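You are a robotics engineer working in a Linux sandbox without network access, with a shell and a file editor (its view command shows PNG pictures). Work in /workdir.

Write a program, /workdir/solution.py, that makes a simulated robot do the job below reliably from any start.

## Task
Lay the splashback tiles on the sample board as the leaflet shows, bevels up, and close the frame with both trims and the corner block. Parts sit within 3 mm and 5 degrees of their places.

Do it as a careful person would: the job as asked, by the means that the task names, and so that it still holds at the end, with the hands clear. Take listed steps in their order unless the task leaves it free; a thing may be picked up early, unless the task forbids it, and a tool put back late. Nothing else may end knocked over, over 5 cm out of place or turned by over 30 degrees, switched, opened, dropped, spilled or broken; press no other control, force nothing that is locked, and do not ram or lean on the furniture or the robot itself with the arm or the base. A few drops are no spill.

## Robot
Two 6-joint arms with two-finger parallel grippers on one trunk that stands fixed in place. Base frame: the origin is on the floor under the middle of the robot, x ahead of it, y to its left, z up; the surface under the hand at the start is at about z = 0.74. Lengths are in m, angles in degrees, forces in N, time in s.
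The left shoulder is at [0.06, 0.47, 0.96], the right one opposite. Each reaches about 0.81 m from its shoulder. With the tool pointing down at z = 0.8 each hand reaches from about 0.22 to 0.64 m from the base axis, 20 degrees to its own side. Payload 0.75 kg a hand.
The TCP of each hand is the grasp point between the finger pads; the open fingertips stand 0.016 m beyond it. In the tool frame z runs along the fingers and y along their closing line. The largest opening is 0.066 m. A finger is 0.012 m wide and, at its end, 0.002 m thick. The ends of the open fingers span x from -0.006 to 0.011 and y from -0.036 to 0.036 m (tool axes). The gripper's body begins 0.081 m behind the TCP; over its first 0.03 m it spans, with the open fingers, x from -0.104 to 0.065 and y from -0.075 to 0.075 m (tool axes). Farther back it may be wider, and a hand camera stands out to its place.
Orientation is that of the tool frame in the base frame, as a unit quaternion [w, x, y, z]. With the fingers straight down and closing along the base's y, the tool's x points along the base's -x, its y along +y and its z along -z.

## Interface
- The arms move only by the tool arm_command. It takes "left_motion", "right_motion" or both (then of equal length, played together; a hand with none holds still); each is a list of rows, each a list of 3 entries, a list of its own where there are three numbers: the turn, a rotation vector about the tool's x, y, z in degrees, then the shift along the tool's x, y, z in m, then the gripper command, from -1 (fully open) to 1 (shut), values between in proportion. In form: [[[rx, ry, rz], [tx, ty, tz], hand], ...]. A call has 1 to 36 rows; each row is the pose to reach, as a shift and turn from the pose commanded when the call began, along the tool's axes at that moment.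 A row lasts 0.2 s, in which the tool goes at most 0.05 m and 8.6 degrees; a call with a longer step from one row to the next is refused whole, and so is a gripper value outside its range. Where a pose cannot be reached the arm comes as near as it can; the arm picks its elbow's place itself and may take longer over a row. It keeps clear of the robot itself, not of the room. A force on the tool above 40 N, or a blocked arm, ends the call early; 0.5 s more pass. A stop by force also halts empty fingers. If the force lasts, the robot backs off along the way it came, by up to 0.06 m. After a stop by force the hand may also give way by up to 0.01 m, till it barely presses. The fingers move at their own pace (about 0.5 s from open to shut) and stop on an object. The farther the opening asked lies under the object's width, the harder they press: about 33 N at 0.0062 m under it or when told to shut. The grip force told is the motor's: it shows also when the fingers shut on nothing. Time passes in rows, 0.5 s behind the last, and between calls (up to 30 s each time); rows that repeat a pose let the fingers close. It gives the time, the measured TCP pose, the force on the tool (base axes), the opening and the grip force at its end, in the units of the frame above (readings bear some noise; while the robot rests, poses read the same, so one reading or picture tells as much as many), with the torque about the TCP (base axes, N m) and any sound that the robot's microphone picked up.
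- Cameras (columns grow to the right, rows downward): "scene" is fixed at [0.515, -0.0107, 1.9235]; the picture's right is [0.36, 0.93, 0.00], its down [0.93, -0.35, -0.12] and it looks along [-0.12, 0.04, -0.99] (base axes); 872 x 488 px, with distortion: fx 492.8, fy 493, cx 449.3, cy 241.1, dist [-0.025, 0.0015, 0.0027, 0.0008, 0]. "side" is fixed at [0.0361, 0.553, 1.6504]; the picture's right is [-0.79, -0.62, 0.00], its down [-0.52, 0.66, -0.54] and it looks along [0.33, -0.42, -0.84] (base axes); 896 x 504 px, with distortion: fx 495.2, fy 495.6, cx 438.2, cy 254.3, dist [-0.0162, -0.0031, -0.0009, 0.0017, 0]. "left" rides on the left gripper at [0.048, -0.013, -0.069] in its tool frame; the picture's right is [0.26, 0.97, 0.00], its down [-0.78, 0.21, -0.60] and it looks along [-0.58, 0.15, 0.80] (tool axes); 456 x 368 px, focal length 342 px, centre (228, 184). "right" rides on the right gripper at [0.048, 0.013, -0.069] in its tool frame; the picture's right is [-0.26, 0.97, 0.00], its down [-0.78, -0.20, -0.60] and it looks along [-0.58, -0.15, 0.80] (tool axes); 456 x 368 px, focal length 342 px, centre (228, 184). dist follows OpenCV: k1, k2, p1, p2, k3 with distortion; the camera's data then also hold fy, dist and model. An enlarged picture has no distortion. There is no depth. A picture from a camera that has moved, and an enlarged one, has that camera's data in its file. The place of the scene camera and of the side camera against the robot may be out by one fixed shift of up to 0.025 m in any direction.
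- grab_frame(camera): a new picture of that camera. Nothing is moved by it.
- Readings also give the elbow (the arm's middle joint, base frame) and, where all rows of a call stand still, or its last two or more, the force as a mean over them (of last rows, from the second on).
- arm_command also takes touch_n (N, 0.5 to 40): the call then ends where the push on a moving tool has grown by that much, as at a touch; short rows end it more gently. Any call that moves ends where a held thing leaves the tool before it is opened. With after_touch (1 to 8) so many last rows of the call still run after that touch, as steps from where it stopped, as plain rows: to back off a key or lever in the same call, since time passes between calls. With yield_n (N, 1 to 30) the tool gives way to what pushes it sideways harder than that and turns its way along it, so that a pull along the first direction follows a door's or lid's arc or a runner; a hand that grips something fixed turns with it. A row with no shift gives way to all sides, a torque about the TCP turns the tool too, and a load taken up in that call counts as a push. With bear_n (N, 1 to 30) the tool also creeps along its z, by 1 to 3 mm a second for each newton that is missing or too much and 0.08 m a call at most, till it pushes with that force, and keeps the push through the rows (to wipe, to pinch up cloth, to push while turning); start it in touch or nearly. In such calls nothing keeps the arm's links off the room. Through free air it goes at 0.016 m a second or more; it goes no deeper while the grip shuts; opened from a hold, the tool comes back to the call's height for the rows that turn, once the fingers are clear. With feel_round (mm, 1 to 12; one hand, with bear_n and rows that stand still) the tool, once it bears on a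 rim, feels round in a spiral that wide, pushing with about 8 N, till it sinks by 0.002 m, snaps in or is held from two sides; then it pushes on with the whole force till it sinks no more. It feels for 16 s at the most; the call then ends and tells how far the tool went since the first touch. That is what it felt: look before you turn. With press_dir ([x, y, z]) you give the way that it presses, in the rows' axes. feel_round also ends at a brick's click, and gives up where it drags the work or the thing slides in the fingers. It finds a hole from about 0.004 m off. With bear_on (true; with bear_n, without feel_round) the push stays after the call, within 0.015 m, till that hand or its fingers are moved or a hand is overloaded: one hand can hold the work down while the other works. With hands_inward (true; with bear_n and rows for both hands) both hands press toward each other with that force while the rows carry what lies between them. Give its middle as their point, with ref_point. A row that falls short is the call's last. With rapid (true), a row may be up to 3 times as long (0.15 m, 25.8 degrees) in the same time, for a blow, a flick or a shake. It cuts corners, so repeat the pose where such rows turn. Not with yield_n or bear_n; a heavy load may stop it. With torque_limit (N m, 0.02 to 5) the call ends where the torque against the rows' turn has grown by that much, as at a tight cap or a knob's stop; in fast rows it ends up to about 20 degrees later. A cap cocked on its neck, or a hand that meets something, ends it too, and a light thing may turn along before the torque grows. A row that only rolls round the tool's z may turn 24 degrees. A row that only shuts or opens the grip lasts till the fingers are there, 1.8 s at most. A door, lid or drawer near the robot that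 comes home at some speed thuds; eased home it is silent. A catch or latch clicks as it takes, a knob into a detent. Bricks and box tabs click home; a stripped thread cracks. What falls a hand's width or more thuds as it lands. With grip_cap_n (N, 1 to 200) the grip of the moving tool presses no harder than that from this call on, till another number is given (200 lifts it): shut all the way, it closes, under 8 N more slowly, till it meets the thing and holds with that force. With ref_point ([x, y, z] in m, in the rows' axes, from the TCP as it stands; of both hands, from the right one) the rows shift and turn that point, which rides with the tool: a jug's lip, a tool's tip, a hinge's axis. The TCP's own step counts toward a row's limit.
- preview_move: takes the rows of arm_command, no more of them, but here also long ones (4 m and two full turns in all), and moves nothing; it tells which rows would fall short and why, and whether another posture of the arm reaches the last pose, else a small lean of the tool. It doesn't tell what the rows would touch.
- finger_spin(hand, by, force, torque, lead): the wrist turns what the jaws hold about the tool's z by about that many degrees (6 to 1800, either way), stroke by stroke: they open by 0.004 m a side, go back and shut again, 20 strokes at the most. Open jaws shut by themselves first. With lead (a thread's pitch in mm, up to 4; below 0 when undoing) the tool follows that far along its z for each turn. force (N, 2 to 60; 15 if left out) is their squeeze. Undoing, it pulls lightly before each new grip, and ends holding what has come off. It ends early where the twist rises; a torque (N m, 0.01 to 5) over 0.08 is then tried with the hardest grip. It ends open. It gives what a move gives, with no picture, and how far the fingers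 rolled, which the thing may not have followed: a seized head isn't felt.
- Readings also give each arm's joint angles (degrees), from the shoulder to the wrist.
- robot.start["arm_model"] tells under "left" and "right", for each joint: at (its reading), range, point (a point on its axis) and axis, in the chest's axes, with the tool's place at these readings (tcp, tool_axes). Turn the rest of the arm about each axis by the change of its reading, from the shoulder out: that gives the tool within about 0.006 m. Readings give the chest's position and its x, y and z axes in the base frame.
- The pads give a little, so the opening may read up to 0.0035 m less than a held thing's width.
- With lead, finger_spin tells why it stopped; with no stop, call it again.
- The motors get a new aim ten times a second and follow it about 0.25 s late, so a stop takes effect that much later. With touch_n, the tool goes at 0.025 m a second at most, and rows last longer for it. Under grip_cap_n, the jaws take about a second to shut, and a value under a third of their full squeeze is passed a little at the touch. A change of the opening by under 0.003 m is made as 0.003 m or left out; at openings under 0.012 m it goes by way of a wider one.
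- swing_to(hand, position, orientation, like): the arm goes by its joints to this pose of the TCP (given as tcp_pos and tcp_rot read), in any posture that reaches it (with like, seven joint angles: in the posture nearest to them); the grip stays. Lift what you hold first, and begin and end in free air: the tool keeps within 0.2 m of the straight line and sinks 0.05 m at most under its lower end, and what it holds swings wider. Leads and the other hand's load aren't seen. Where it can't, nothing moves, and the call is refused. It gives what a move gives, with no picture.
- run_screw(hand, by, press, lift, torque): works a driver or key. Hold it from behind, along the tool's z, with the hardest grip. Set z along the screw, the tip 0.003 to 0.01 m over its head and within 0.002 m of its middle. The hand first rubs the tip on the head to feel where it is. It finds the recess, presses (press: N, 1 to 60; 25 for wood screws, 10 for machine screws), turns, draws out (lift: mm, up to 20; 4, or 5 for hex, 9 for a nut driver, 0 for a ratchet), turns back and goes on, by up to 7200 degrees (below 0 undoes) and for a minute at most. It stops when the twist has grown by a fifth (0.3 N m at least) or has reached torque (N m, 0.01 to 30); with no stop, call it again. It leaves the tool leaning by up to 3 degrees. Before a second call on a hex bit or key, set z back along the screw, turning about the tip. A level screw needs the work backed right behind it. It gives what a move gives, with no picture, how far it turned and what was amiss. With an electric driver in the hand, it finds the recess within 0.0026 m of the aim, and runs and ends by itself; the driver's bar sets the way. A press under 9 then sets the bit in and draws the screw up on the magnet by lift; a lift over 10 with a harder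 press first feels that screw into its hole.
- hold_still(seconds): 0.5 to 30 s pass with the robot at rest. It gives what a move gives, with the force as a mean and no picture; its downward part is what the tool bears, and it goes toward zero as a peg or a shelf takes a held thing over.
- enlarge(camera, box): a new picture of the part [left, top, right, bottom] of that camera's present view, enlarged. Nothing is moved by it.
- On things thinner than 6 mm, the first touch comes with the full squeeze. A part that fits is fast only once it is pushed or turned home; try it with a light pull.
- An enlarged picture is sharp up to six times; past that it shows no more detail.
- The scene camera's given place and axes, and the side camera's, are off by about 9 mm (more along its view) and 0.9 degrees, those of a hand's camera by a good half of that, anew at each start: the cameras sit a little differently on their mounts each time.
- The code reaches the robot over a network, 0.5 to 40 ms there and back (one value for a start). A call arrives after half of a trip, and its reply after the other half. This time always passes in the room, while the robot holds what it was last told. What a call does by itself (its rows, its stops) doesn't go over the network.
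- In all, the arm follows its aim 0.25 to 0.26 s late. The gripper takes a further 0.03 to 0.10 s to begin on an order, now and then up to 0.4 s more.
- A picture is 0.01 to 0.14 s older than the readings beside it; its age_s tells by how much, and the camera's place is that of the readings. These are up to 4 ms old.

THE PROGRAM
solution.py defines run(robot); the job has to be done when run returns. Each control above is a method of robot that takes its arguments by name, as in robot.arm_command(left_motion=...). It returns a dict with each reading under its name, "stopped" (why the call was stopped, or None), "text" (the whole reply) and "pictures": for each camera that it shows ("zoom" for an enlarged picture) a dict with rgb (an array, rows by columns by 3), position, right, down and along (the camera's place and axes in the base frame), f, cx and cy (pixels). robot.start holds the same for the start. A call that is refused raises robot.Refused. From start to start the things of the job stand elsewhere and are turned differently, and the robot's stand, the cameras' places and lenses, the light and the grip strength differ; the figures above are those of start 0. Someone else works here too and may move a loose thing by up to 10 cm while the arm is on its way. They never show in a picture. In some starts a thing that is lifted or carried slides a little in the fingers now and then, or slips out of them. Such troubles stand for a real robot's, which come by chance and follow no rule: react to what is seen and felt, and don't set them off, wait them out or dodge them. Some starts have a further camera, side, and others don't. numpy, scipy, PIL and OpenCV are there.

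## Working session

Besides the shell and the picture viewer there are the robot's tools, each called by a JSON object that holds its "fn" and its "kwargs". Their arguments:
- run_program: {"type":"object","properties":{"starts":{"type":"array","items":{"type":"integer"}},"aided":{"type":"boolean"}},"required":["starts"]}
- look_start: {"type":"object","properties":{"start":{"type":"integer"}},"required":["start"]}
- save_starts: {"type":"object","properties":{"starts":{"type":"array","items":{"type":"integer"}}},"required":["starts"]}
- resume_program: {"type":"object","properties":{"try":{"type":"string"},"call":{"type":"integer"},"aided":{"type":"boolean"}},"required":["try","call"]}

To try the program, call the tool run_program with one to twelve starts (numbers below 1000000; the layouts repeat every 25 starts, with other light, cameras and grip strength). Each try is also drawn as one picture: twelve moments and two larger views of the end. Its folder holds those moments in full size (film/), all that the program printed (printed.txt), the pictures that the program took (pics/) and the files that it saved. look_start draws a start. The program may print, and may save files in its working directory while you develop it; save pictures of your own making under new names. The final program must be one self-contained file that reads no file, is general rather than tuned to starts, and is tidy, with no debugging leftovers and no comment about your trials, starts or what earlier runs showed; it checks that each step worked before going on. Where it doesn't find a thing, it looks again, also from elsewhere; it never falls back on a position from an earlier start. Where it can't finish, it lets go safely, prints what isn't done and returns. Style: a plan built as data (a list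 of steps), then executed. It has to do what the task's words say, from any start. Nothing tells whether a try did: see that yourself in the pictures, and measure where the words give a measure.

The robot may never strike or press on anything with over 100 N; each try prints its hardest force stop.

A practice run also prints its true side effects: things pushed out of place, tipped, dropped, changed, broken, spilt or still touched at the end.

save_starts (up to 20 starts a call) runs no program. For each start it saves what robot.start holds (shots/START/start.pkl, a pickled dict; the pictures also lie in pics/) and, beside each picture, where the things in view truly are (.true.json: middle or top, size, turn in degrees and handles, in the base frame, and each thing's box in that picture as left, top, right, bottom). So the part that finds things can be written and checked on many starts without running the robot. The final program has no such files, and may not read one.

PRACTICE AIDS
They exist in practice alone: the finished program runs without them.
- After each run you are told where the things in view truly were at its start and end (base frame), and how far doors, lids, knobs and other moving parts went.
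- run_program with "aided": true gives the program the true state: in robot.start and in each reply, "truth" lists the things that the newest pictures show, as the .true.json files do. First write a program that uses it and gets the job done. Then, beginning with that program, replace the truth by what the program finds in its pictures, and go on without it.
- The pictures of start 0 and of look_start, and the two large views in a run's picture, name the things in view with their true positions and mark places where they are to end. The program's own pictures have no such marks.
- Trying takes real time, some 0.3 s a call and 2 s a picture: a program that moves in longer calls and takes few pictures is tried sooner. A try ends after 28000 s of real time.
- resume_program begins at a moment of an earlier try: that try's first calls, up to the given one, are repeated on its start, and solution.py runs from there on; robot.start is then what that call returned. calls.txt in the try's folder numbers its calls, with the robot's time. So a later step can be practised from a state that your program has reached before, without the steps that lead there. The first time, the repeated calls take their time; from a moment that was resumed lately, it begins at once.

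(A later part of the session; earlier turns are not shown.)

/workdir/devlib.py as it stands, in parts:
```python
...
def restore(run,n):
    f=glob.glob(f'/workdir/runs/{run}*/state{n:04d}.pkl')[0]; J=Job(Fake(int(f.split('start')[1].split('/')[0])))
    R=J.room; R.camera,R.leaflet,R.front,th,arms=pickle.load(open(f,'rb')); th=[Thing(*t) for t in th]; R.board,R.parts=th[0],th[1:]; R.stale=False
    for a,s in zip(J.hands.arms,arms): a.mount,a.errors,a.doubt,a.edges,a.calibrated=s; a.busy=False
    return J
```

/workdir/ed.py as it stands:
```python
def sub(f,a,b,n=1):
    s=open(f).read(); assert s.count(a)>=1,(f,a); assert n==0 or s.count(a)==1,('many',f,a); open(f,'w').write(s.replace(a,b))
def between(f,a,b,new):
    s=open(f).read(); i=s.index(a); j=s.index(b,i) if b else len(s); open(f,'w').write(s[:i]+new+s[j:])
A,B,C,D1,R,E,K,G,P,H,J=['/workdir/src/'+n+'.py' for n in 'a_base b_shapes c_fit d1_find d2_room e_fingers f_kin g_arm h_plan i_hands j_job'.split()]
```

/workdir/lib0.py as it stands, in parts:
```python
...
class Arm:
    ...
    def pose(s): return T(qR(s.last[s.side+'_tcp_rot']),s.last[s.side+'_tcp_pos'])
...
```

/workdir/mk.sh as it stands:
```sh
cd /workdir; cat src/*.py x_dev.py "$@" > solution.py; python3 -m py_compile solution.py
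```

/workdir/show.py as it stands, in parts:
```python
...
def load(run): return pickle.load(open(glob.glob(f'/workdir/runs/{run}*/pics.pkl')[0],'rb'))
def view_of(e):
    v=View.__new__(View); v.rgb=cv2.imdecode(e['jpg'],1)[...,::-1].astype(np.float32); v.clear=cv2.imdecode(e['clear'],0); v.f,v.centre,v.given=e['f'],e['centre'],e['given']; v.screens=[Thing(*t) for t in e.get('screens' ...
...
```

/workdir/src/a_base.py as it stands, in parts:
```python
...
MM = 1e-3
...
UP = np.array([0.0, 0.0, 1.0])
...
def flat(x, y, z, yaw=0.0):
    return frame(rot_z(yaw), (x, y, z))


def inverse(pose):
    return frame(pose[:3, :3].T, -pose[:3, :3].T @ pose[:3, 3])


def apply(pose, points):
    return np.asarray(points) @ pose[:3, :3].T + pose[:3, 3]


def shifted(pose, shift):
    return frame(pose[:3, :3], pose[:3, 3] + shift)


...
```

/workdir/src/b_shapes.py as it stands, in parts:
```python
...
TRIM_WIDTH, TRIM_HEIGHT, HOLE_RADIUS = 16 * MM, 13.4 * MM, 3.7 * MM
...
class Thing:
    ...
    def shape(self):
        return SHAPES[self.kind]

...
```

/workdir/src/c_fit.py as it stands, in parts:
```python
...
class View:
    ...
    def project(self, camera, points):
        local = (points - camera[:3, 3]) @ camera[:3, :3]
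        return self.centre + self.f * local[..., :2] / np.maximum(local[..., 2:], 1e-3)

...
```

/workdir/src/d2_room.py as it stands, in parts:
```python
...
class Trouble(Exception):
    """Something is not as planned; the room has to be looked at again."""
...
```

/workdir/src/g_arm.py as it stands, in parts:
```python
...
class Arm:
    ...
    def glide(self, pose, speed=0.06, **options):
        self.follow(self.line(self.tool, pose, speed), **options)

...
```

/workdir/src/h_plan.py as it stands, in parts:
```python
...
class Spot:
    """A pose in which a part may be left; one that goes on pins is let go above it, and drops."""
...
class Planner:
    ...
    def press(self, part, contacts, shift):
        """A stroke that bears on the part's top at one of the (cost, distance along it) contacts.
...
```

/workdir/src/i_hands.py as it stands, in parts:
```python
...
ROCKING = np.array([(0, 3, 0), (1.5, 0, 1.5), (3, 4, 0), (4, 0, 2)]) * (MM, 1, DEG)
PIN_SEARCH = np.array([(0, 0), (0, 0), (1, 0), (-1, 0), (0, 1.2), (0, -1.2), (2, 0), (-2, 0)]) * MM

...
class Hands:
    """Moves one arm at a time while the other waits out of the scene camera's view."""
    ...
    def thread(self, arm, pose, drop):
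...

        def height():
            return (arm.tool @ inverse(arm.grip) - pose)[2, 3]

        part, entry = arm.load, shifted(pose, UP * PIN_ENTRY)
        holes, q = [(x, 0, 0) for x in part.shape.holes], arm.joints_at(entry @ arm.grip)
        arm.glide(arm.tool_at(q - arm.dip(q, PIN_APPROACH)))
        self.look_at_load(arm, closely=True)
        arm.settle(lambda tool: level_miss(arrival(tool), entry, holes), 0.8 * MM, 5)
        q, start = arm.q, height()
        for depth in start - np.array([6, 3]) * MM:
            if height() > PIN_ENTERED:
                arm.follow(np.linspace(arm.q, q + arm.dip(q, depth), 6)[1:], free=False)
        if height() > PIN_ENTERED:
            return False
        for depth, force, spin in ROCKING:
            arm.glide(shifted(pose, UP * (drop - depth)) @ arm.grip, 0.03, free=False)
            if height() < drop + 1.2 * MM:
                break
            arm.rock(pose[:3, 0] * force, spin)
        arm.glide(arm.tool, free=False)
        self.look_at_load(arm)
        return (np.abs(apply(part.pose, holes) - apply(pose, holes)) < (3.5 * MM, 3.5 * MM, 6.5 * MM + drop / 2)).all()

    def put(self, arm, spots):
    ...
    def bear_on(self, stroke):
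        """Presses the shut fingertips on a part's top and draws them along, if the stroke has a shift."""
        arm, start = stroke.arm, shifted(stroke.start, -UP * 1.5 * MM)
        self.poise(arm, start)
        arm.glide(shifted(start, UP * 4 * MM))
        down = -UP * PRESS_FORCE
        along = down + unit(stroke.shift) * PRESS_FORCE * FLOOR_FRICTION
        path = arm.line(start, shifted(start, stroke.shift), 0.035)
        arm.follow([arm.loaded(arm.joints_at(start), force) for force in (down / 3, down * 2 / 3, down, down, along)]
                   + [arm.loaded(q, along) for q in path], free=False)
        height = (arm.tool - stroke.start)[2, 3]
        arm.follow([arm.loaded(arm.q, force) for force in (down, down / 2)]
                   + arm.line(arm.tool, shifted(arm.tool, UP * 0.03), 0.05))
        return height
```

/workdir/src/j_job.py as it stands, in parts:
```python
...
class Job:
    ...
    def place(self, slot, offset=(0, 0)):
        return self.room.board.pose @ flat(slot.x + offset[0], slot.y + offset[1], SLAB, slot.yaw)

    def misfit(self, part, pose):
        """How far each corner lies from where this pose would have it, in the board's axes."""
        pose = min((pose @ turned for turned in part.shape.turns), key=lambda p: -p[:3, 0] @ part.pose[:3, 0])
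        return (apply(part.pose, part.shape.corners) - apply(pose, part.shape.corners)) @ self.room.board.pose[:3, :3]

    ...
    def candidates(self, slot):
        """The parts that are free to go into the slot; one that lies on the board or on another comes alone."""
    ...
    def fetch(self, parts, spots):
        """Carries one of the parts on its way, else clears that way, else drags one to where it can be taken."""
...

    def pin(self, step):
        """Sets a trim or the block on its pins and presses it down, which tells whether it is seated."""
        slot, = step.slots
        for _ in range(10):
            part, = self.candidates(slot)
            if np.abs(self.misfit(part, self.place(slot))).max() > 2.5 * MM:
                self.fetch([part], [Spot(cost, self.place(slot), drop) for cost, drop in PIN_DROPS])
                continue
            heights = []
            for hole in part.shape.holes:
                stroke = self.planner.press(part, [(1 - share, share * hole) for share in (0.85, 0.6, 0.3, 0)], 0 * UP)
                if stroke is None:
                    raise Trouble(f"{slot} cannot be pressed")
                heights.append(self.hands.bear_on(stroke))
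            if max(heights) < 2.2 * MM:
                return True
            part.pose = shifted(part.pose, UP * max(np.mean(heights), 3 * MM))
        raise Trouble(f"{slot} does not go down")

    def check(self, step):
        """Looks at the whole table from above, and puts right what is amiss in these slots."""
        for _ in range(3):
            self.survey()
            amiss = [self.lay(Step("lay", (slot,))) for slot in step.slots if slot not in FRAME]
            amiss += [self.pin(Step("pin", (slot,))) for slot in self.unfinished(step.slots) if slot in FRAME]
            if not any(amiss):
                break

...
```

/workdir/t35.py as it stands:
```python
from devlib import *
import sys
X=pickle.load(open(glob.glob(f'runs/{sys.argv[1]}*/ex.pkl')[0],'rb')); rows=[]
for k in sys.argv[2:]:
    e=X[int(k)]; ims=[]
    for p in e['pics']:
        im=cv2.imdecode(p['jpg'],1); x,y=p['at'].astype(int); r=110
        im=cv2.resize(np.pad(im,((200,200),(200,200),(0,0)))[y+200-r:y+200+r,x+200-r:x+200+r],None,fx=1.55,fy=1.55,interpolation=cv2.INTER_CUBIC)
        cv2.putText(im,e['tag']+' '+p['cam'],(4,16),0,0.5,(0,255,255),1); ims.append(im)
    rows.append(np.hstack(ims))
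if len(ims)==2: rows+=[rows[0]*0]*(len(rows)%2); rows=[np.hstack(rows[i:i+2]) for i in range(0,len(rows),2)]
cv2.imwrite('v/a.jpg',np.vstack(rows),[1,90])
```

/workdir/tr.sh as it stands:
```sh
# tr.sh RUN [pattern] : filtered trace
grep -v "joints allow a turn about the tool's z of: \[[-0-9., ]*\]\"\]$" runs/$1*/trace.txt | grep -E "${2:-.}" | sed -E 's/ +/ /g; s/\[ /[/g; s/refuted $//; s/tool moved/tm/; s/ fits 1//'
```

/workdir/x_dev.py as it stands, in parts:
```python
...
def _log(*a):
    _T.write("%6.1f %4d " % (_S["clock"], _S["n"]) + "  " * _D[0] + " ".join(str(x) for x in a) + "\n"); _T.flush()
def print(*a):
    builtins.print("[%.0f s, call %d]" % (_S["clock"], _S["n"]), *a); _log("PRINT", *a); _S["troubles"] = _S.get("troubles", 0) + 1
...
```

View /workdir/v/a.jpg

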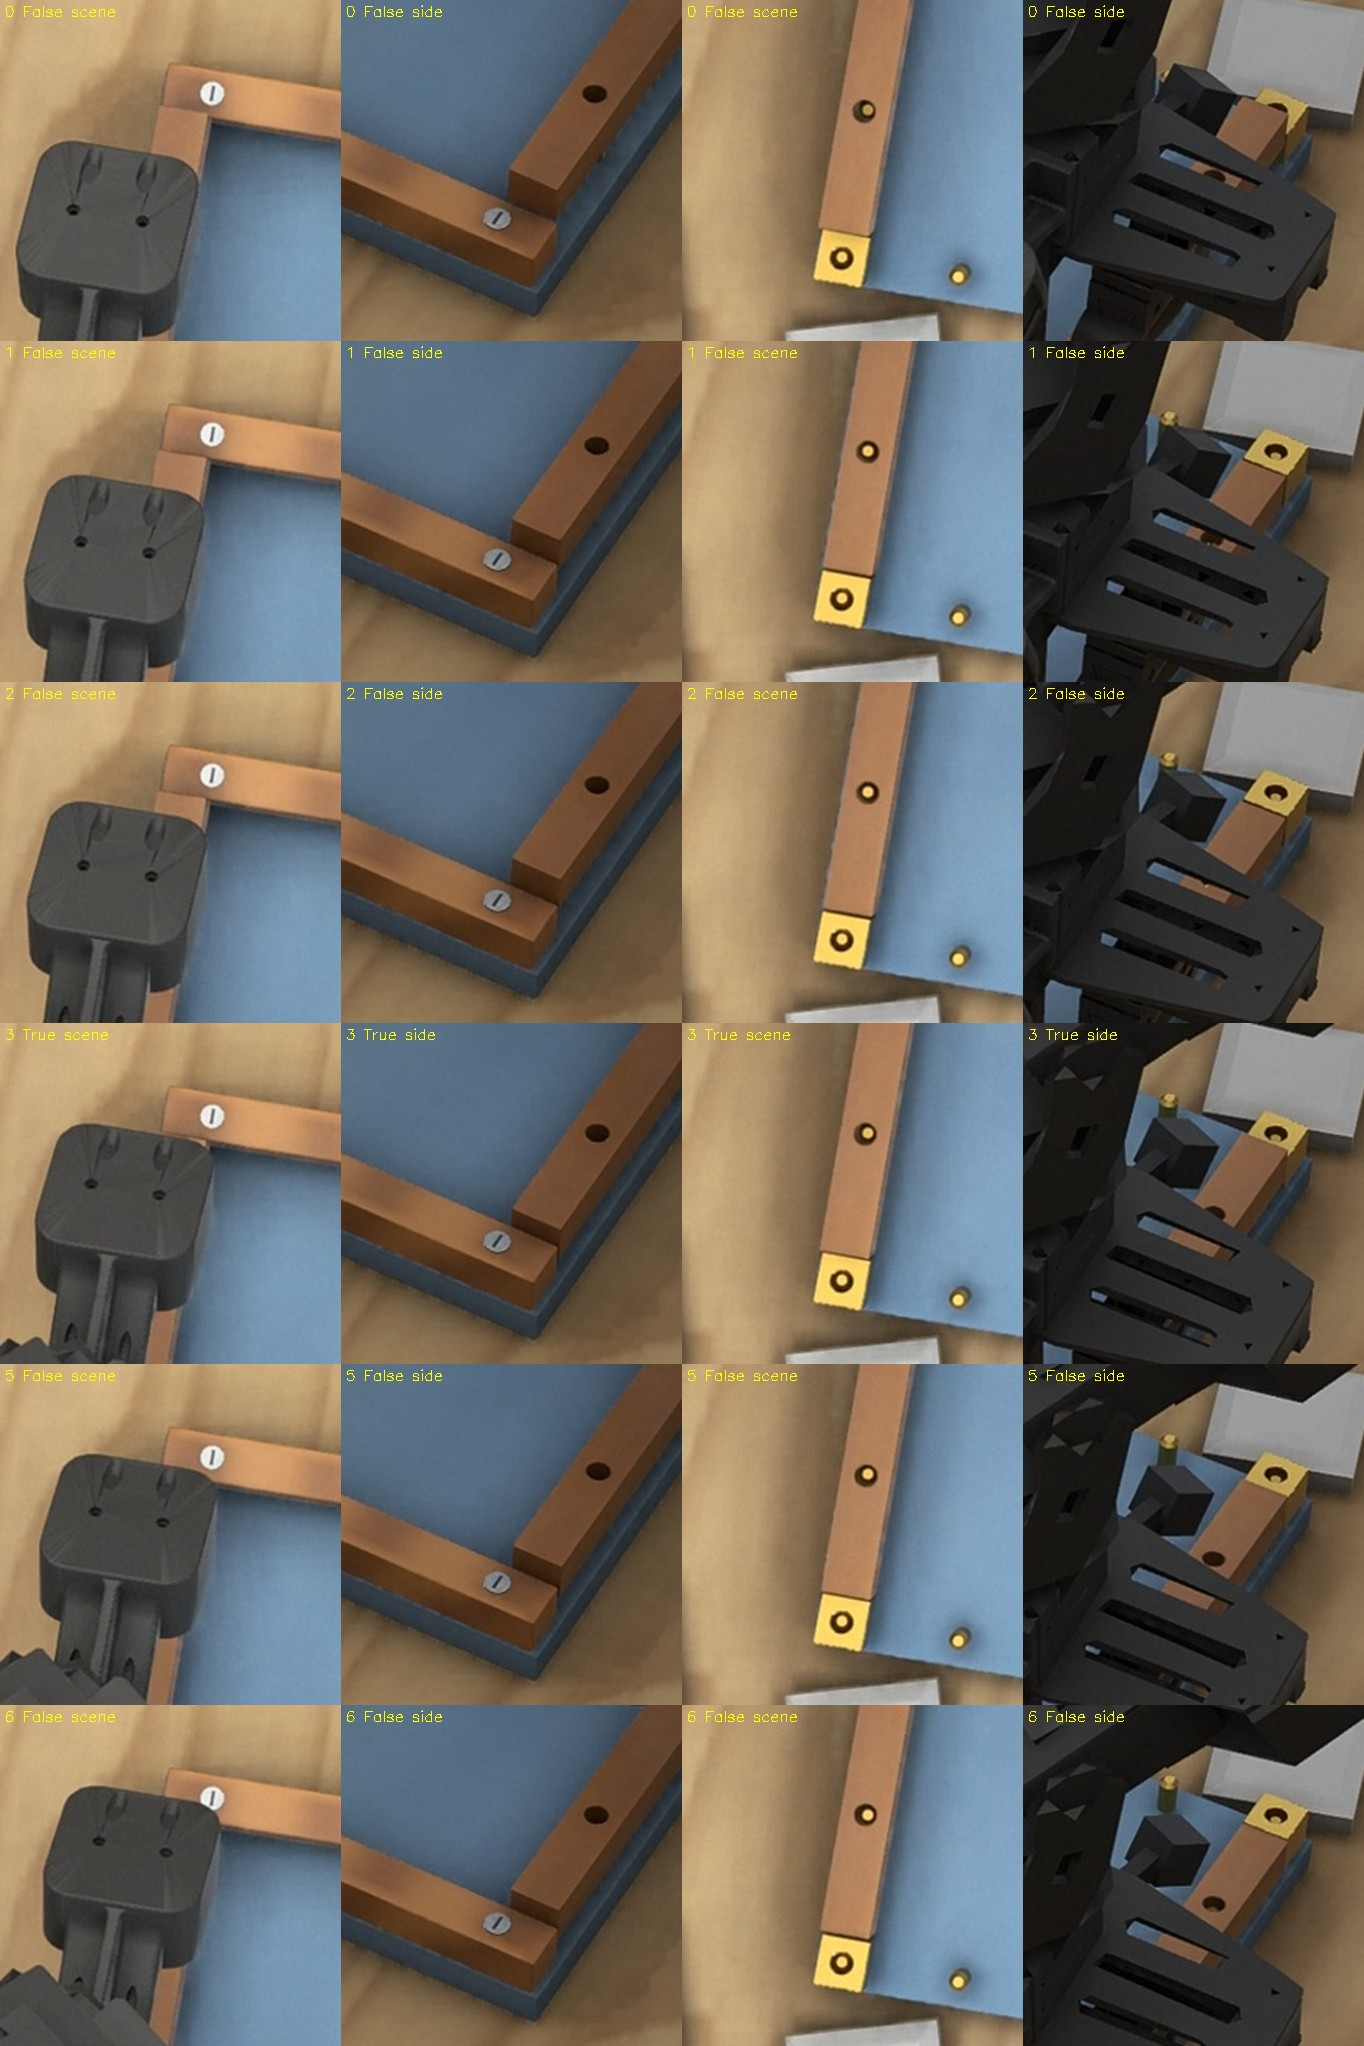

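```bash
cd /workdir && python3 t35.py 025_start37 1 5 6 9 && cp v/a.jpg v/b.jpg && python3 t35.py 025_start101 0 1 5 8 && python3 -c "
import cv2,numpy as np
a,b=cv2.imread('v/a.jpg'),cv2.imread('v/b.jpg'); print(a.shape,b.shape); cv2.imwrite('v/a.jpg',np.vstack([b,a]))"
```

```text
(1364, 1364, 3) (1364, 1364, 3)
```

View /workdir/v/a.jpg

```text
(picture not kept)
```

```bash
cd /workdir && python3 - <<'E'
from ed import *
sub(H,"PIN_SEARCH = np.array([(0, 0), (0, 0), (1, 0), (-1, 0), (0, 1.2), (0, -1.2), (2, 0), (-2, 0)]) * MM",
"""PIN_SEARCH = np.array([(0, 0), (0, 0), (0.7, 0), (-0.7, 0), (0, 0.9), (0, -0.9), (1.4, 0), (-1.4, 0),
                       (0.6, 0.6), (-0.6, -0.6), (0.6, -0.6), (-0.6, 0.6)]) * MM""")
sub(H,"entry, holes), 0.8 * MM, 5)","entry, holes), 0.7 * MM, 8)")
sub(H,'''        return (np.abs(apply(part.pose, holes) - apply(pose, holes)) < (3.5 * MM, 3.5 * MM, 6.5 * MM + drop / 2)).all()
''','''        misses = np.abs(apply(part.pose, holes) - apply(pose, holes))
        return misses[:, 2].mean() < 6.5 * MM + drop / 2 and (misses < (3.5 * MM, 3.5 * MM, TRIM_HEIGHT)).all()
''')
sub(H,'''        arm.glide(shifted(start, UP * 4 * MM))
''','''        arm.glide(shifted(start, UP * 4 * MM))
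        start = shifted(start, UP * max((arm.tool - start)[2, 3] - 4 * MM, 0) * (arm.force[2] > 11))
''')
between(J,'''    def pin(self, step):''','''    def check(self''','''    def press(self, part, along, draw=0.0):
        """Bears on a part near this place along it, and draws it so far that way; tells how high it stays."""
        contacts = [(1 - share, share * along) for share in (0.85, 0.6, 0.3, 0)]
        stroke = self.planner.press(part, contacts, part.pose[:3, 0] * np.sign(along) * draw)
        if stroke is None:
            raise Trouble(f"the {part.kind} cannot be pressed")
        return self.hands.bear_on(stroke)

    def pin(self, step):
        """Sets a trim or the block on its pins and presses it down, which tells whether it is seated."""
        slot, = step.slots
        for _ in range(10):
            part, = self.candidates(slot)
            if np.abs(self.misfit(part, self.place(slot))).max() > 2.5 * MM:
                self.fetch([part], [Spot(cost, self.place(slot), drop) for cost, drop in PIN_DROPS])
                continue
            holes = part.shape.holes
            heights = [self.press(part, hole) for hole in holes]
            if np.ptp(heights) > 3 * MM:
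                # One end rests on its neighbour, and drops when it is drawn off that.
                self.press(part, holes[np.argmin(heights)], 4 * MM)
                heights = [self.press(part, hole) for hole in holes]
            if max(heights) < 2.2 * MM:
                return True
            part.pose = shifted(part.pose, UP * max(np.mean(heights), 3 * MM))
        raise Trouble(f"{slot} does not go down")

''')
E
cat > x_exp.py <<'E'
# dev: releases the long trim off target, to see how the pin step copes
PLAN = [PLAN[0], *PLAN[-4:-1]]
PIN_DROPS = [(0, 6.5 * MM)]
_MAXTROUBLES = 14
_thread0 = Hands.thread
_OFF = {"long trim": [(1.8, 0), (0, 3.5)], "short trim": [(3.5, 0)], "corner block": [(4, 0)]}
def thread(self, arm, pose, drop):
    if not _OFF[arm.load.kind]: return _thread0(self, arm, pose, drop)
    x, y = _OFF[arm.load.kind].pop(0)
    if arm.load.kind == "long trim": x *= np.sign(pose[1, 0])
    ok = _thread0(self, arm, pose @ flat(x * MM, y * MM, 0), drop); _log("EXP released off target", x, y, ok, "slot")
    arm.glide(arm.tool, free=False); arm.load.pose = arm.tool @ inverse(arm.grip)
    return True
Hands.thread = thread
E
bash mk.sh x_exp.py
```

```text
(no output)
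```

{"fn": "run_program", "kwargs": {"starts": [102,101,37]}}

```text
start 102: the program ran to its end; ended at 407 s after 302 calls; force stops 0; side effects: none; picture: runs/026_start102/film.png
truly, at the start (base frame, m): black tile middle [0.356, 0.377, 0.745], turned -129.0 degrees; black tile middle [0.446, 0.136, 0.745], turned -84.0 degrees; black tile middle [0.336, -0.359, 0.745], turned 106.0 degrees; grey half tile middle [0.581, -0.394, 0.745], turned -9.0 degrees; grey tile middle [0.344, 0.119, 0.745], turned -95.0 degrees; grey tile middle [0.542, 0.317, 0.745], turned -90.0 degrees; grey half tile middle [0.715, -0.422, 0.745], turned -109.0 degrees; black tile middle [0.681, 0.153, 0.745], turned 129.0 degrees; green tile middle [0.377, -0.502, 0.745], turned -82.0 degrees; black tile middle [0.735, 0.311, 0.745], turned -172.0 degrees; grey half tile middle [0.422, -0.352, 0.745], turned -164.0 degrees; grey tile middle [0.459, 0.294, 0.745], turned -92.0 degrees; grey tile middle [0.557, 0.124, 0.745], turned -59.0 degrees; grey half tile middle [0.477, -0.429, 0.745], turned -83.0 degrees; short oak trim middle [0.429, -0.607, 0.747], turned -177.0 degrees; long oak trim middle [0.33, -0.128, 0.747], turned 96.0 degrees
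truly, at the end (base frame, m): black tile middle [0.356, 0.377, 0.745], turned -129.0 degrees; black tile middle [0.446, 0.136, 0.745], turned -84.0 degrees; black tile middle [0.336, -0.359, 0.745], turned 106.0 degrees; grey half tile middle [0.581, -0.394, 0.745], turned -9.0 degrees; grey tile middle [0.344, 0.119, 0.745], turned -95.0 degrees; grey tile middle [0.542, 0.317, 0.745], turned -90.0 degrees; grey half tile middle [0.715, -0.422, 0.745], turned -109.0 degrees; black tile middle [0.681, 0.153, 0.745], turned 129.0 degrees; green tile middle [0.377, -0.502, 0.745], turned -82.0 degrees; black tile middle [0.735, 0.311, 0.745], turned -172.0 degrees; grey half tile middle [0.422, -0.352, 0.745], turned -164.0 degrees; grey tile middle [0.459, 0.294, 0.745], turned -92.0 degrees; grey tile middle [0.557, 0.124, 0.745], turned -59.0 degrees; grey half tile middle [0.477, -0.429, 0.745], turned -83.0 degrees; short oak trim middle [0.515, -0.298, 0.759], turned -173.0 degrees; long oak trim middle [0.408, -0.149, 0.759], turned 90.0 degrees
[121 s, call 65] Trouble: the corner block is not where it should be.
[148 s, call 87] Trouble: the corner block does not lie well in the fingers.
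[407 s, call 302] Not done: the black tile in row 1, place 1; the black tile in row 1, place 2; the black tile in row 1, place 3; the half tile in row 2, place 1; the grey tile in row 2, place 2; the grey tile in row 2, place 3; the half tile in row 2, place 4; the black tile in row 3, place 1; the green tile in row 3, place 2; the black tile in row 3, place 3; the half tile in row 4, place 1; the grey tile in row 4, place 2; the grey tile in row 4, place 3; the half tile in row 4, place 4.
cpu 47 s

start 101: the program ran to its end; ended at 641 s after 427 calls; force stops 0; side effects: none; picture: runs/026_start101/film.png
truly, at the start (base frame, m): black tile middle [0.339, 0.401, 0.745], turned -48.0 degrees; black tile middle [0.44, 0.215, 0.745], turned -89.0 degrees; black tile middle [0.365, -0.449, 0.745], turned 139.0 degrees; grey half tile middle [0.666, -0.305, 0.745], turned -71.0 degrees; grey tile middle [0.353, 0.216, 0.745], turned -108.0 degrees; grey tile middle [0.514, 0.363, 0.745], turned -85.0 degrees; grey half tile middle [0.509, -0.355, 0.745], turned -20.0 degrees; black tile middle [0.733, 0.282, 0.745], turned -78.0 degrees; green tile middle [0.525, -0.519, 0.745], turned 110.0 degrees; black tile middle [0.628, 0.353, 0.745], turned 18.0 degrees; grey half tile middle [0.488, -0.257, 0.745], turned -82.0 degrees; grey tile middle [0.431, 0.368, 0.745], turned -91.0 degrees; grey tile middle [0.544, 0.206, 0.745], turned -17.0 degrees; grey half tile middle [0.741, -0.407, 0.745], turned 144.0 degrees; short oak trim middle [0.6, -0.392, 0.747], turned -90.0 degrees; long oak trim middle [0.368, -0.163, 0.747], turned -76.0 degrees
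truly, at the end (base frame, m): black tile middle [0.339, 0.401, 0.745], turned -48.0 degrees; black tile middle [0.44, 0.215, 0.745], turned -89.0 degrees; black tile middle [0.365, -0.449, 0.745], turned 139.0 degrees; grey half tile middle [0.666, -0.305, 0.745], turned -71.0 degrees; grey tile middle [0.353, 0.216, 0.745], turned -108.0 degrees; grey tile middle [0.514, 0.363, 0.745], turned -85.0 degrees; grey half tile middle [0.509, -0.355, 0.745], turned -20.0 degrees; black tile middle [0.733, 0.282, 0.745], turned -78.0 degrees; green tile middle [0.525, -0.519, 0.745], turned 110.0 degrees; black tile middle [0.628, 0.353, 0.745], turned 18.0 degrees; grey half tile middle [0.488, -0.257, 0.745], turned -82.0 degrees; grey tile middle [0.431, 0.368, 0.745], turned -91.0 degrees; grey tile middle [0.544, 0.206, 0.745], turned -17.0 degrees; grey half tile middle [0.741, -0.407, 0.745], turned 144.0 degrees; short oak trim middle [0.6, -0.392, 0.747], turned -90.0 degrees; long oak trim middle [0.368, -0.163, 0.747], turned -76.0 degrees
[133 s, call 81] Trouble: the corner block does not lie well in the fingers.
[193 s, call 122] Trouble: the corner block is not where it should be.
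[245 s, call 159] Trouble: the corner block is not where it should be.
[297 s, call 196] Trouble: the corner block is not where it should be.
[423 s, call 275] Trouble: the corner block is not where it should be.
[476 s, call 312] Trouble: the corner block is not where it should be.
[528 s, call 349] Trouble: the corner block is not where it should be.
[580 s, call 386] Trouble: the corner block is not where it should be.
[633 s, call 423] Trouble: the corner block is not where it should be.
[641 s, call 427] Not done: the black tile in row 1, place 1; the black tile in row 1, place 2; the black tile in row 1, place 3; the half tile in row 2, place 1; the grey tile in row 2, place 2; the grey tile in row 2, place 3; the half tile in row 2, place 4; the black tile in row 3, place 1; the green tile in row 3, place 2; the black tile in row 3, place 3; the half tile in row 4, place 1; the grey tile in row 4, place 2; the grey tile in row 4, place 3; the half tile in row 4, place 4; the corner block on the corner pin; the long trim on the near pins; the short trim on the right pins.
cpu 117 s

start 37: the program ran to its end; ended at 507 s after 346 calls; force stops 0; side effects: none; picture: runs/026_start37/film.png
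truly, at the start (base frame, m): black tile middle [0.238, 0.506, 0.745], turned -61.0 degrees; black tile middle [0.353, 0.312, 0.745], turned -96.0 degrees; black tile middle [0.248, -0.191, 0.745], turned -131.0 degrees; grey half tile middle [0.346, -0.26, 0.745], turned 167.0 degrees; grey tile middle [0.238, 0.356, 0.745], turned 159.0 degrees; grey tile middle [0.445, 0.446, 0.745], turned 65.0 degrees; grey half tile middle [0.439, -0.338, 0.745], turned -124.0 degrees; black tile middle [0.535, 0.34, 0.745], turned -174.0 degrees; green tile middle [0.234, -0.335, 0.745], turned 95.0 degrees; black tile middle [0.695, 0.365, 0.745], turned 102.0 degrees; grey half tile middle [0.5, -0.461, 0.745], turned -10.0 degrees; grey tile middle [0.355, 0.469, 0.745], turned -85.0 degrees; grey tile middle [0.436, 0.281, 0.745], turned -89.0 degrees; grey half tile middle [0.43, -0.204, 0.745], turned 156.0 degrees; short oak trim middle [0.614, -0.299, 0.747], turned 69.0 degrees; long oak trim middle [0.225, 0.146, 0.747], turned -98.0 degrees
truly, at the end (base frame, m): black tile middle [0.238, 0.506, 0.745], turned -61.0 degrees; black tile middle [0.353, 0.312, 0.745], turned -96.0 degrees; black tile middle [0.248, -0.191, 0.745], turned -131.0 degrees; grey half tile middle [0.346, -0.26, 0.745], turned 167.0 degrees; grey tile middle [0.238, 0.356, 0.745], turned 159.0 degrees; grey tile middle [0.445, 0.446, 0.745], turned 65.0 degrees; grey half tile middle [0.439, -0.338, 0.745], turned -124.0 degrees; black tile middle [0.535, 0.34, 0.745], turned -174.0 degrees; green tile middle [0.234, -0.335, 0.745], turned 95.0 degrees; black tile middle [0.695, 0.365, 0.745], turned 102.0 degrees; grey half tile middle [0.5, -0.461, 0.745], turned -10.0 degrees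; grey tile middle [0.355, 0.469, 0.745], turned -85.0 degrees; grey tile middle [0.436, 0.281, 0.745], turned -89.0 degrees; grey half tile middle [0.43, -0.204, 0.745], turned 156.0 degrees; short oak trim middle [0.614, -0.299, 0.747], turned 69.0 degrees; long oak trim middle [0.225, 0.146, 0.747], turned -98.0 degrees
[113 s, call 67] Trouble: the corner block is not where it should be.
[137 s, call 91] Trouble: the corner block does not lie well in the fingers.
[186 s, call 129] Trouble: no corner block can be reached.
[234 s, call 163] Trouble: no corner block can be reached.
[337 s, call 233] Trouble: no corner block can be reached.
[371 s, call 258] Trouble: no corner block can be reached.
[407 s, call 283] Trouble: no corner block can be reached.
[456 s, call 317] Trouble: no corner block can be reached.
[490 s, call 342] Trouble: no corner block can be reached.
[507 s, call 346] Not done: the black tile in row 1, place 1; the black tile in row 1, place 2; the black tile in row 1, place 3; the half tile in row 2, place 1; the grey tile in row 2, place 2; the grey tile in row 2, place 3; the half tile in row 2, place 4; the black tile in row 3, place 1; the green tile in row 3, place 2; the black tile in row 3, place 3; the half tile in row 4, place 1; the grey tile in row 4, place 2; the grey tile in row 4, place 3; the half tile in row 4, place 4; the corner block on the corner pin; the long trim on the near pins; the short trim on the right pins.
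cpu 125 s
```

```bash
cd /workdir && for r in 026_start102 026_start101 026_start37; do python3 sm.py $r | cut -c1-900; done; bash tr.sh 026_start101 | awk '$1>100 && $1<200' | grep -E "look#|survey|PRINT|EXP|CARRY|take:" | cut -c1-260
```

```text
== runs/026_start102/trace.txt
   0 prepare :
  82 pin corner block on corner p: Cr0 tF 14:5.4,0.4/-5 Cr0 ![Trouble: the corner block is not where it should be.] 14:5.7,0.9/-6 Cr0 ![Trouble: the corner block does not lie well in the fingers.] Cr0 tT 14:-0.1,-0.1 Brdrag(0.1)
 207 pin long trim on near pins: Cr0 tF 15:0.9,0.0 Cr0 tF 14:-0.1,-0.4 Cr0 tF tF tF tT 15:-0.2,-0.2 Brdrag(0.3) Brdrag(0.4)
 325 pin short trim on right pins: Cr0 tF 16:1.4,-1.2 Brdrag(12.0) Brdrag(-14.3) Brdrag(-12.6) Brdrag(0.2) Brdrag(-13.3) ![Not done: the black tile in row 1, place 1; the black tile in row 1, p]
== runs/026_start101/trace.txt
   0 prepare :
  80 pin corner block on corner p: Cr0 tF missing ['corner block'] Cr0 ![Trouble: the corner block does not lie well in the fingers.] missing ['corner block'] SCOUT Cr0 ![Trouble: the corner block is not where it should be.] missing ['corner block'] SCOUT Cr0 ![Trouble: the corner block is not where it should be.] missing ['corner block'] SCOUT Cr0 ![Trouble: the corner block is not where it should be.] missing ['corner block'] missing ['corner block'] SCOUT Cr0 ![Trouble: the corner block is not where it should be.] missing ['corner block'] SCOUT Cr0 ![Trouble: the corner block is not where it should be.] missing ['corner block'] SCOUT Cr0 ![Trouble: the corner block is not where it should be.] missing ['corner block'] SCOUT Cr0 ![Trouble: the corner block is not where it should be.] missing ['corner block'] SCOUT Cr0 ![Trouble: the corner block is not where it should be.] ![Not done: t
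== runs/026_start37/trace.txt
   0 prepare :
  77 pin corner block on corner p: Cr0 tF 14:4.0,-1.0/-4 Cr0 ![Trouble: the corner block is not where it should be.] 14:4.0,-1.2/-3 Cr12 ![Trouble: the corner block does not lie well in the fingers.] missing ['corner block'] SCOUT ![Trouble: no corner block can be reached.] missing ['corner block'] SCOUT ![Trouble: no corner block can be reached.] missing ['corner block'] missing ['corner block'] SCOUT ![Trouble: no corner block can be reached.] missing ['corner block'] SCOUT ![Trouble: no corner block can be reached.] missing ['corner block'] SCOUT ![Trouble: no corner block can be reached.] missing ['corner block'] SCOUT ![Trouble: no corner block can be reached.] missing ['corner block'] SCOUT ![Trouble: no corner block can be reached.] ![Not done: the black tile in row 1, place 1; the black tile in row 1, p]
 103.4 58 EXP released off target 4 0 False slot
 111.1 64 survey: pics to #22; 16 parts, missing ['corner block']; laid: 
 111.1 73 survey: pics to #31; 17 parts, missing []; laid: 
 111.1 73 CARRY right corner block [440.1 -198.7 751.6] cost 0.1 tilt 0 off 0 spots 1
 126.1 75 look#32 True fits 8 share 0.93 of 420 tm [0. -0.1 0.1] [0. -0.1 0. ] corner block [10. 10.] [12. 16.] vs guess [-1.7 -0. -0.1 0.5 9. 2.1] b(-186.5 -308.6 11.5 | -2.4 8.7 -17.8) slot[20.5 -2.8 -0.1] max 23.2 
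 131.1 79 take: width 14.9 miss [1. 1.6 0.1] rot [0.1 -0.1 0.1] F [-4.8 -2.8 1.5]
 133.2 81 look#33 False fits 7 share 0.85 of 170 tm [-0. -0. -0.] [-0. 0. -0.] corner block [0. 8.] [2. 14.] vs guess [-0. 0. -0. -0. 0. -0.] b(-206.8 -305.1 39.5 | 0.2 0.1 0.3) slot[0.2 0.7 27.9] max 28.0 
 133.2 81 PRINT Trouble: the corner block does not lie well in the fingers.
 147.8 98 survey: pics to #42; 16 parts, missing ['corner block']; laid: 
 162.0 101 look#43 False share 0.60 of 5 tm [-0. -0. -0.] [-0. 0. -0.] 
 165.3 104 look#44 True share 0.86 of 36 tm [-0.2 0.2 0. ] [0. -0. 0.] 
 169.6 107 look#45 False share 0.00 of 0 tm [0. -0. -0.] [-0. -0. -0.] 
 175.6 110 look#46 True share 0.94 of 494 tm [0.6 -0.3 -0.1] [0. -0.1 -0.1] 
 179.0 113 look#47 True share 0.94 of 365 tm [-0.3 0.3 0. ] [-0. 0.1 0.1] 
 183.0 116 look#48 True share 0.93 of 210 tm [0.2 -0.2 0.1] [0. -0. 0.] 
 187.8 119 look#49 True share 0.92 of 545 tm [0.4 0.8 -0.1] [0. 0. -0.] 
 187.8 120 CARRY right corner block [427.9 -59.1 751.6] cost 0.1 tilt 0 off 0 spots 1
 192.8 122 look#50 False fits 8 share 0.84 of 252 tm [-0.4 -0.4 0. ] [-0. -0. 0.] corner block [5. 8.] [12. 16.] vs guess [0. 0. 0. -0. -0. 0.] b(-196.6 -169.0 11.6 | -0.0 0.0 68.5) 
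 192.8 122 PRINT Trouble: the corner block is not where it should be.
```

View /workdir/runs/026_start102/film.png

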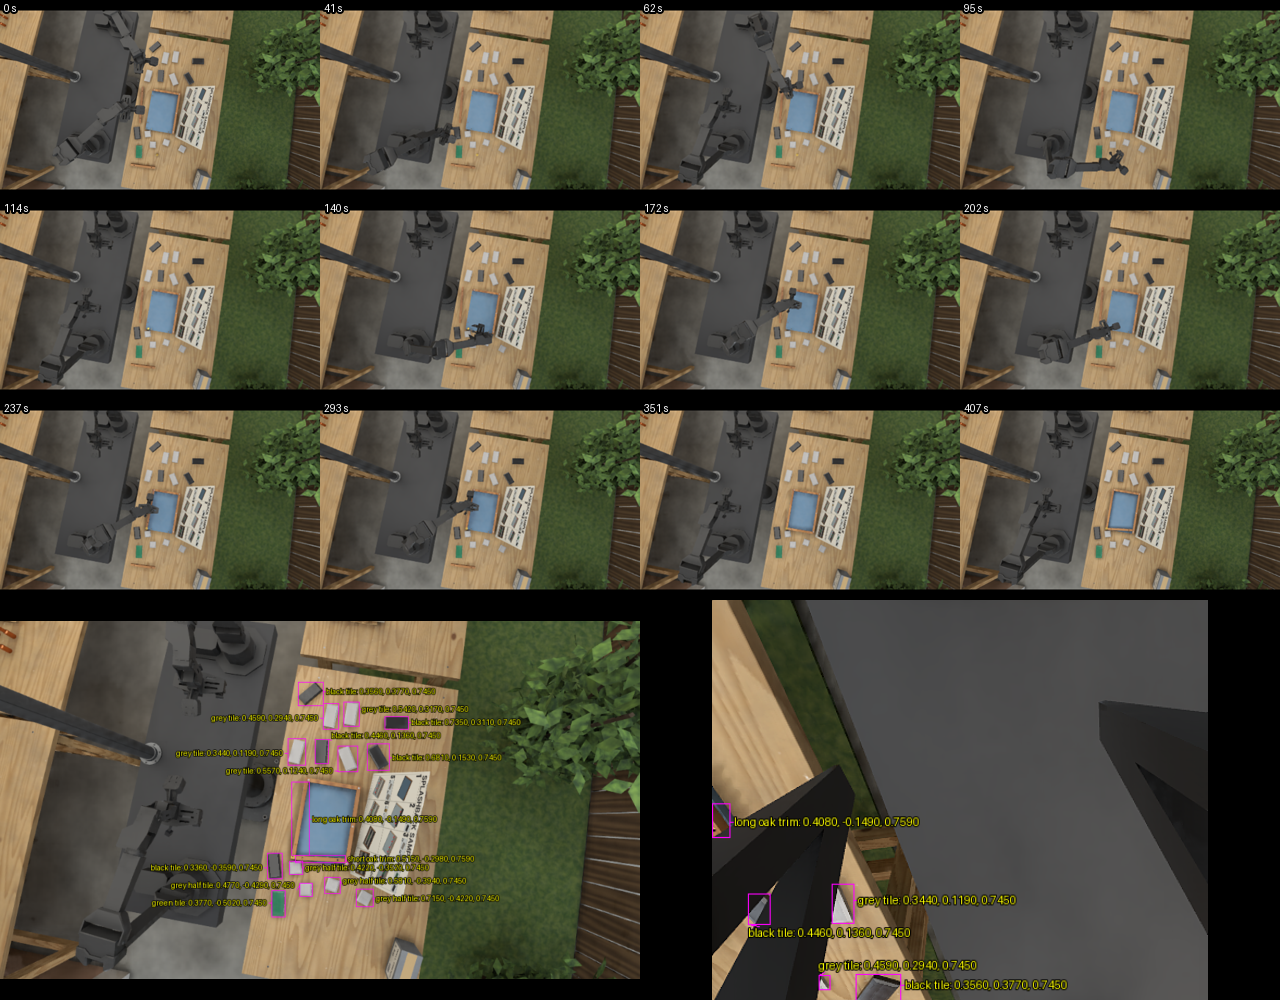

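```bash
cd /workdir && cat > t36.py <<'E'
# crops round the block in logged pictures: t36.py RUN idx.. (position from the last look that has it)
from show import *
import sys
rows=[]
for run,idx in (('026_start101',None),('026_start37',None),('026_start102',0)):
    L=load(run); ims=[]
    looks=[(i,e) for i,e in enumerate(L) if e['tag'].startswith('look') and e['after'][-1][0]=='corner block']
    pick=looks[3:5]+looks[-1:] if idx is None else looks[4:7]
    for i,e in pick:
        v=view_of(e); P=e['after'][-1][1][:3,3]+UP*0.007; p=v.project(e['camera'],P).astype(int); r=56
        ims.append(cv2.resize(np.pad(v.rgb[...,::-1].astype(np.uint8),((200,200),(200,200),(0,0)))[p[1]+200-r:p[1]+200+r,p[0]+200-r:p[0]+200+r],(330,330),interpolation=cv2.INTER_CUBIC)); cv2.putText(ims[-1],run[4:]+' %d'%i,(4,16),0,0.5,(0,255,255),1)
    n=max(e['n'] for e in L if e['tag']=='survey') if idx is None else 64
    K=restore(run,n)
    if run.endswith('37'):
        l=[l for l in open(f'runs/{run}/trace.txt') if 'scout:' in l or 'look#' in l]; 
    for e in L:
        if e['tag']=='survey' and e['n']==n:
            v=view_of(e); p=v.project(e['camera'],P).astype(int); r=45 if not run.endswith('37') else 120
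            if (p>0).all() and (p<v.clear.shape[::-1]).all() and len(ims)<4:
                ims.append(cv2.resize(np.pad(v.rgb[...,::-1].astype(np.uint8),((200,200),(200,200),(0,0)))[p[1]+200-r:p[1]+200+r,p[0]+200-r:p[0]+200+r],(330,330),interpolation=cv2.INTER_CUBIC))
    rows.append(np.hstack((ims+[ims[0]*0]*4)[:4]))
cv2.imwrite('v/a.jpg',np.vstack(rows),[1,90])
E
ls runs/026_start102/state*|head -5; sed -i 's/else 64/else sorted(set(e["n"] for e in L if e["tag"]=="survey"))[1]/' t36.py; python3 t36.py; bash tr.sh 026_start37 | awk '$1>112 && $1<190' | grep -E "look#|survey|PRINT|EXP|CARRY|take:|follow" | cut -c1-240
```

```text
runs/026_start102/state0012.pkl
runs/026_start102/state0063.pkl
runs/026_start102/state0079.pkl
runs/026_start102/state0105.pkl
runs/026_start102/state0125.pkl
 112.9 67 look#26 False fits 8 share 0.88 of 189 tm [-0.1 -0.2 -0.2] [-0. 0. 0.] corner block [9. 6.] [12. 16.] vs guess [0. 0. 0. 0. 0. 0.] b(-203.0 -306.8 17.6 | -1.3 44.1 -4.2) slot[4. -1. 6.] max 11.5 
 112.9 67 PRINT Trouble: the corner block is not where it should be.
 121.4 83 survey: pics to #38; 17 parts, missing []; laid: 14:4.0,-1.2/-3.4
 121.4 83 CARRY right corner block [316.8 -117.5 757. ] cost 0.2 tilt 12 off 0 spots 1
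 129.2 85 look#39 True fits 8 share 0.92 of 181 tm [0. 0.2 0.6] [0.1 0.1 0.1] corner block [8. 10.] [12. 16.] vs guess [0.4 0. 2.3 -1.9 -7. 1.7] b(-202.6 -307.0 19.2 | -3.8 40.1 -3.2) slot[4.4 -1.2 7.6] max 13.0 
 133.8 89 take: width 14.9 miss [0.1 0.4 -1. ] rot [-0.2 -0. 0.2] F [-6.2 -6.5 2.9]
 136.9 90 follow: slot[0.1 0.5 28.4] max 28.4 b(-206.9 -305.3 40.0 | 0.3 -0.0 -0.1) F [4.3 7.1 -2.4]
 136.9 91 look#40 False fits 7 share 0.80 of 83 tm [-0. -0.1 -0.1] [-0. -0. -0.] corner block [0. 8.] [2. 14.] vs guess [-0. 0. -0. 0. 0. 0.] b(-206.9 -305.3 40.0 | 0.3 -0.0 -0.1) slot[0.1 0.5 28.4] max 28.4 
 136.9 91 PRINT Trouble: the corner block does not lie well in the fingers.
 138.3 92 follow: slot[-0.1 0.5 28.3] max 28.3 b(-207.1 -305.3 39.9 | 0.3 -0.1 -0.1) F [2. 4.5 -2. ]
 141.8 94 follow: b(-145.5 -190.0 37.9 | 0.1 0.3 29.6) F [-4.9 -7.8 0.7]
 143.6 95 follow: b(-144.7 -189.8 15.9 | 0.2 -0.0 29.7) F [-2. -1.9 7. ]
 151.9 111 survey: pics to #52; 16 parts, missing ['corner block']; laid: 
 163.5 113 look#53 False share 0.00 of 0 tm [-0. -0. -0.] [-0. -0. -0.] 
 166.6 116 look#54 True share 0.81 of 31 tm [0.6 -0.3 0.1] [-0.1 -0. -0. ] 
 171.0 119 look#55 False share 0.00 of 0 tm [-0.1 0.1 0. ] [0. 0. 0.] 
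 178.1 122 look#56 True share 0.94 of 305 tm [-0.2 -0.2 -0.1] [0.1 0.1 -0.1] 
 181.4 125 look#57 True share 0.97 of 205 tm [0.1 -0.3 0. ] [-0. -0.1 0. ] 
 185.5 128 look#58 True share 0.94 of 93 tm [0.1 -0. 0.4] [-0. -0. 0.1] 
 185.5 129 PRINT Trouble: no corner block can be reached.Traceback (most recent call last):
  File "/workdir/t36.py", line 11, in <module>
    ims.append(cv2.resize(np.pad(v.rgb[...,::-1].astype(np.uint8),((200,200),(200,200),(0,0)))[p[1]+200-r:p[1]+200+r,p[0]+200-r:p[0]+200+r],(330,330),interpolation=cv2.INTER_CUBIC)); cv2.putText(ims[-1],run[4:]+' %d'%i,(4,16),0,0.5,(0,255,255),1)
               ~~~~~~~~~~^^^^^^^^^^^^^^^^^^^^^^^^^^^^^^^^^^^^^^^^^^^^^^^^^^^^^^^^^^^^^^^^^^^^^^^^^^^^^^^^^^^^^^^^^^^^^^^^^^^^^^^^^^^^^^^^^^^^^^^^^^^^^^^^^^^^^^^^^^^^^^^^^^^^^^^^^^^
cv2.error: OpenCV(4.12.0) /io/opencv/modules/imgproc/src/resize.cpp:4208: error: (-215:Assertion failed) !ssize.empty() in function 'resize'
```

View /workdir/v/a.jpg

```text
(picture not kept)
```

```bash
cd /workdir && cat > t36.py <<'E'
# crops round a board point in logged pictures: t36.py RUN:idx:x:y ...  (board mm)
from show import *
import sys
ims=[]
for a in sys.argv[1:]:
    run,i,x,y=a.split(':'); L=load(run)
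    for e in [L[int(i)]] if i[0]!='s' else [e for e in L if e['tag']=='survey' and e['n']==int(i[1:])]:
        v=view_of(e); P=apply(e['after'][0][1],(float(x)*MM,float(y)*MM,0.018)); p=v.project(e['camera'],P).astype(int); r=50
        if (p>0).all() and (p<v.clear.shape[::-1]).all():
            ims.append(cv2.resize(np.pad(v.rgb[...,::-1].astype(np.uint8),((200,200),(200,200),(0,0)))[p[1]+200-r:p[1]+200+r,p[0]+200-r:p[0]+200+r],(260,260),interpolation=cv2.INTER_CUBIC)); cv2.putText(ims[-1],run[4:]+' '+i,(4,16),0,0.5,(0,255,255),1); break
ims+=[ims[0]*0]*(-len(ims)%4); cv2.imwrite('v/a.jpg',np.vstack([np.hstack(ims[k:k+4]) for k in range(0,len(ims),4)]),[1,90])
E
rm v/a.jpg; python3 t36.py 026_start101:s73:-186:-308 026_start101:32:-186:-308 026_start101:s98:-196:-169 026_start101:50:-196:-169 026_start37:s83:-203:-307 026_start37:39:-203:-307 026_start37:s111:-145:-190 026_start37:57:-145:-190
```

```text
(no output)
```

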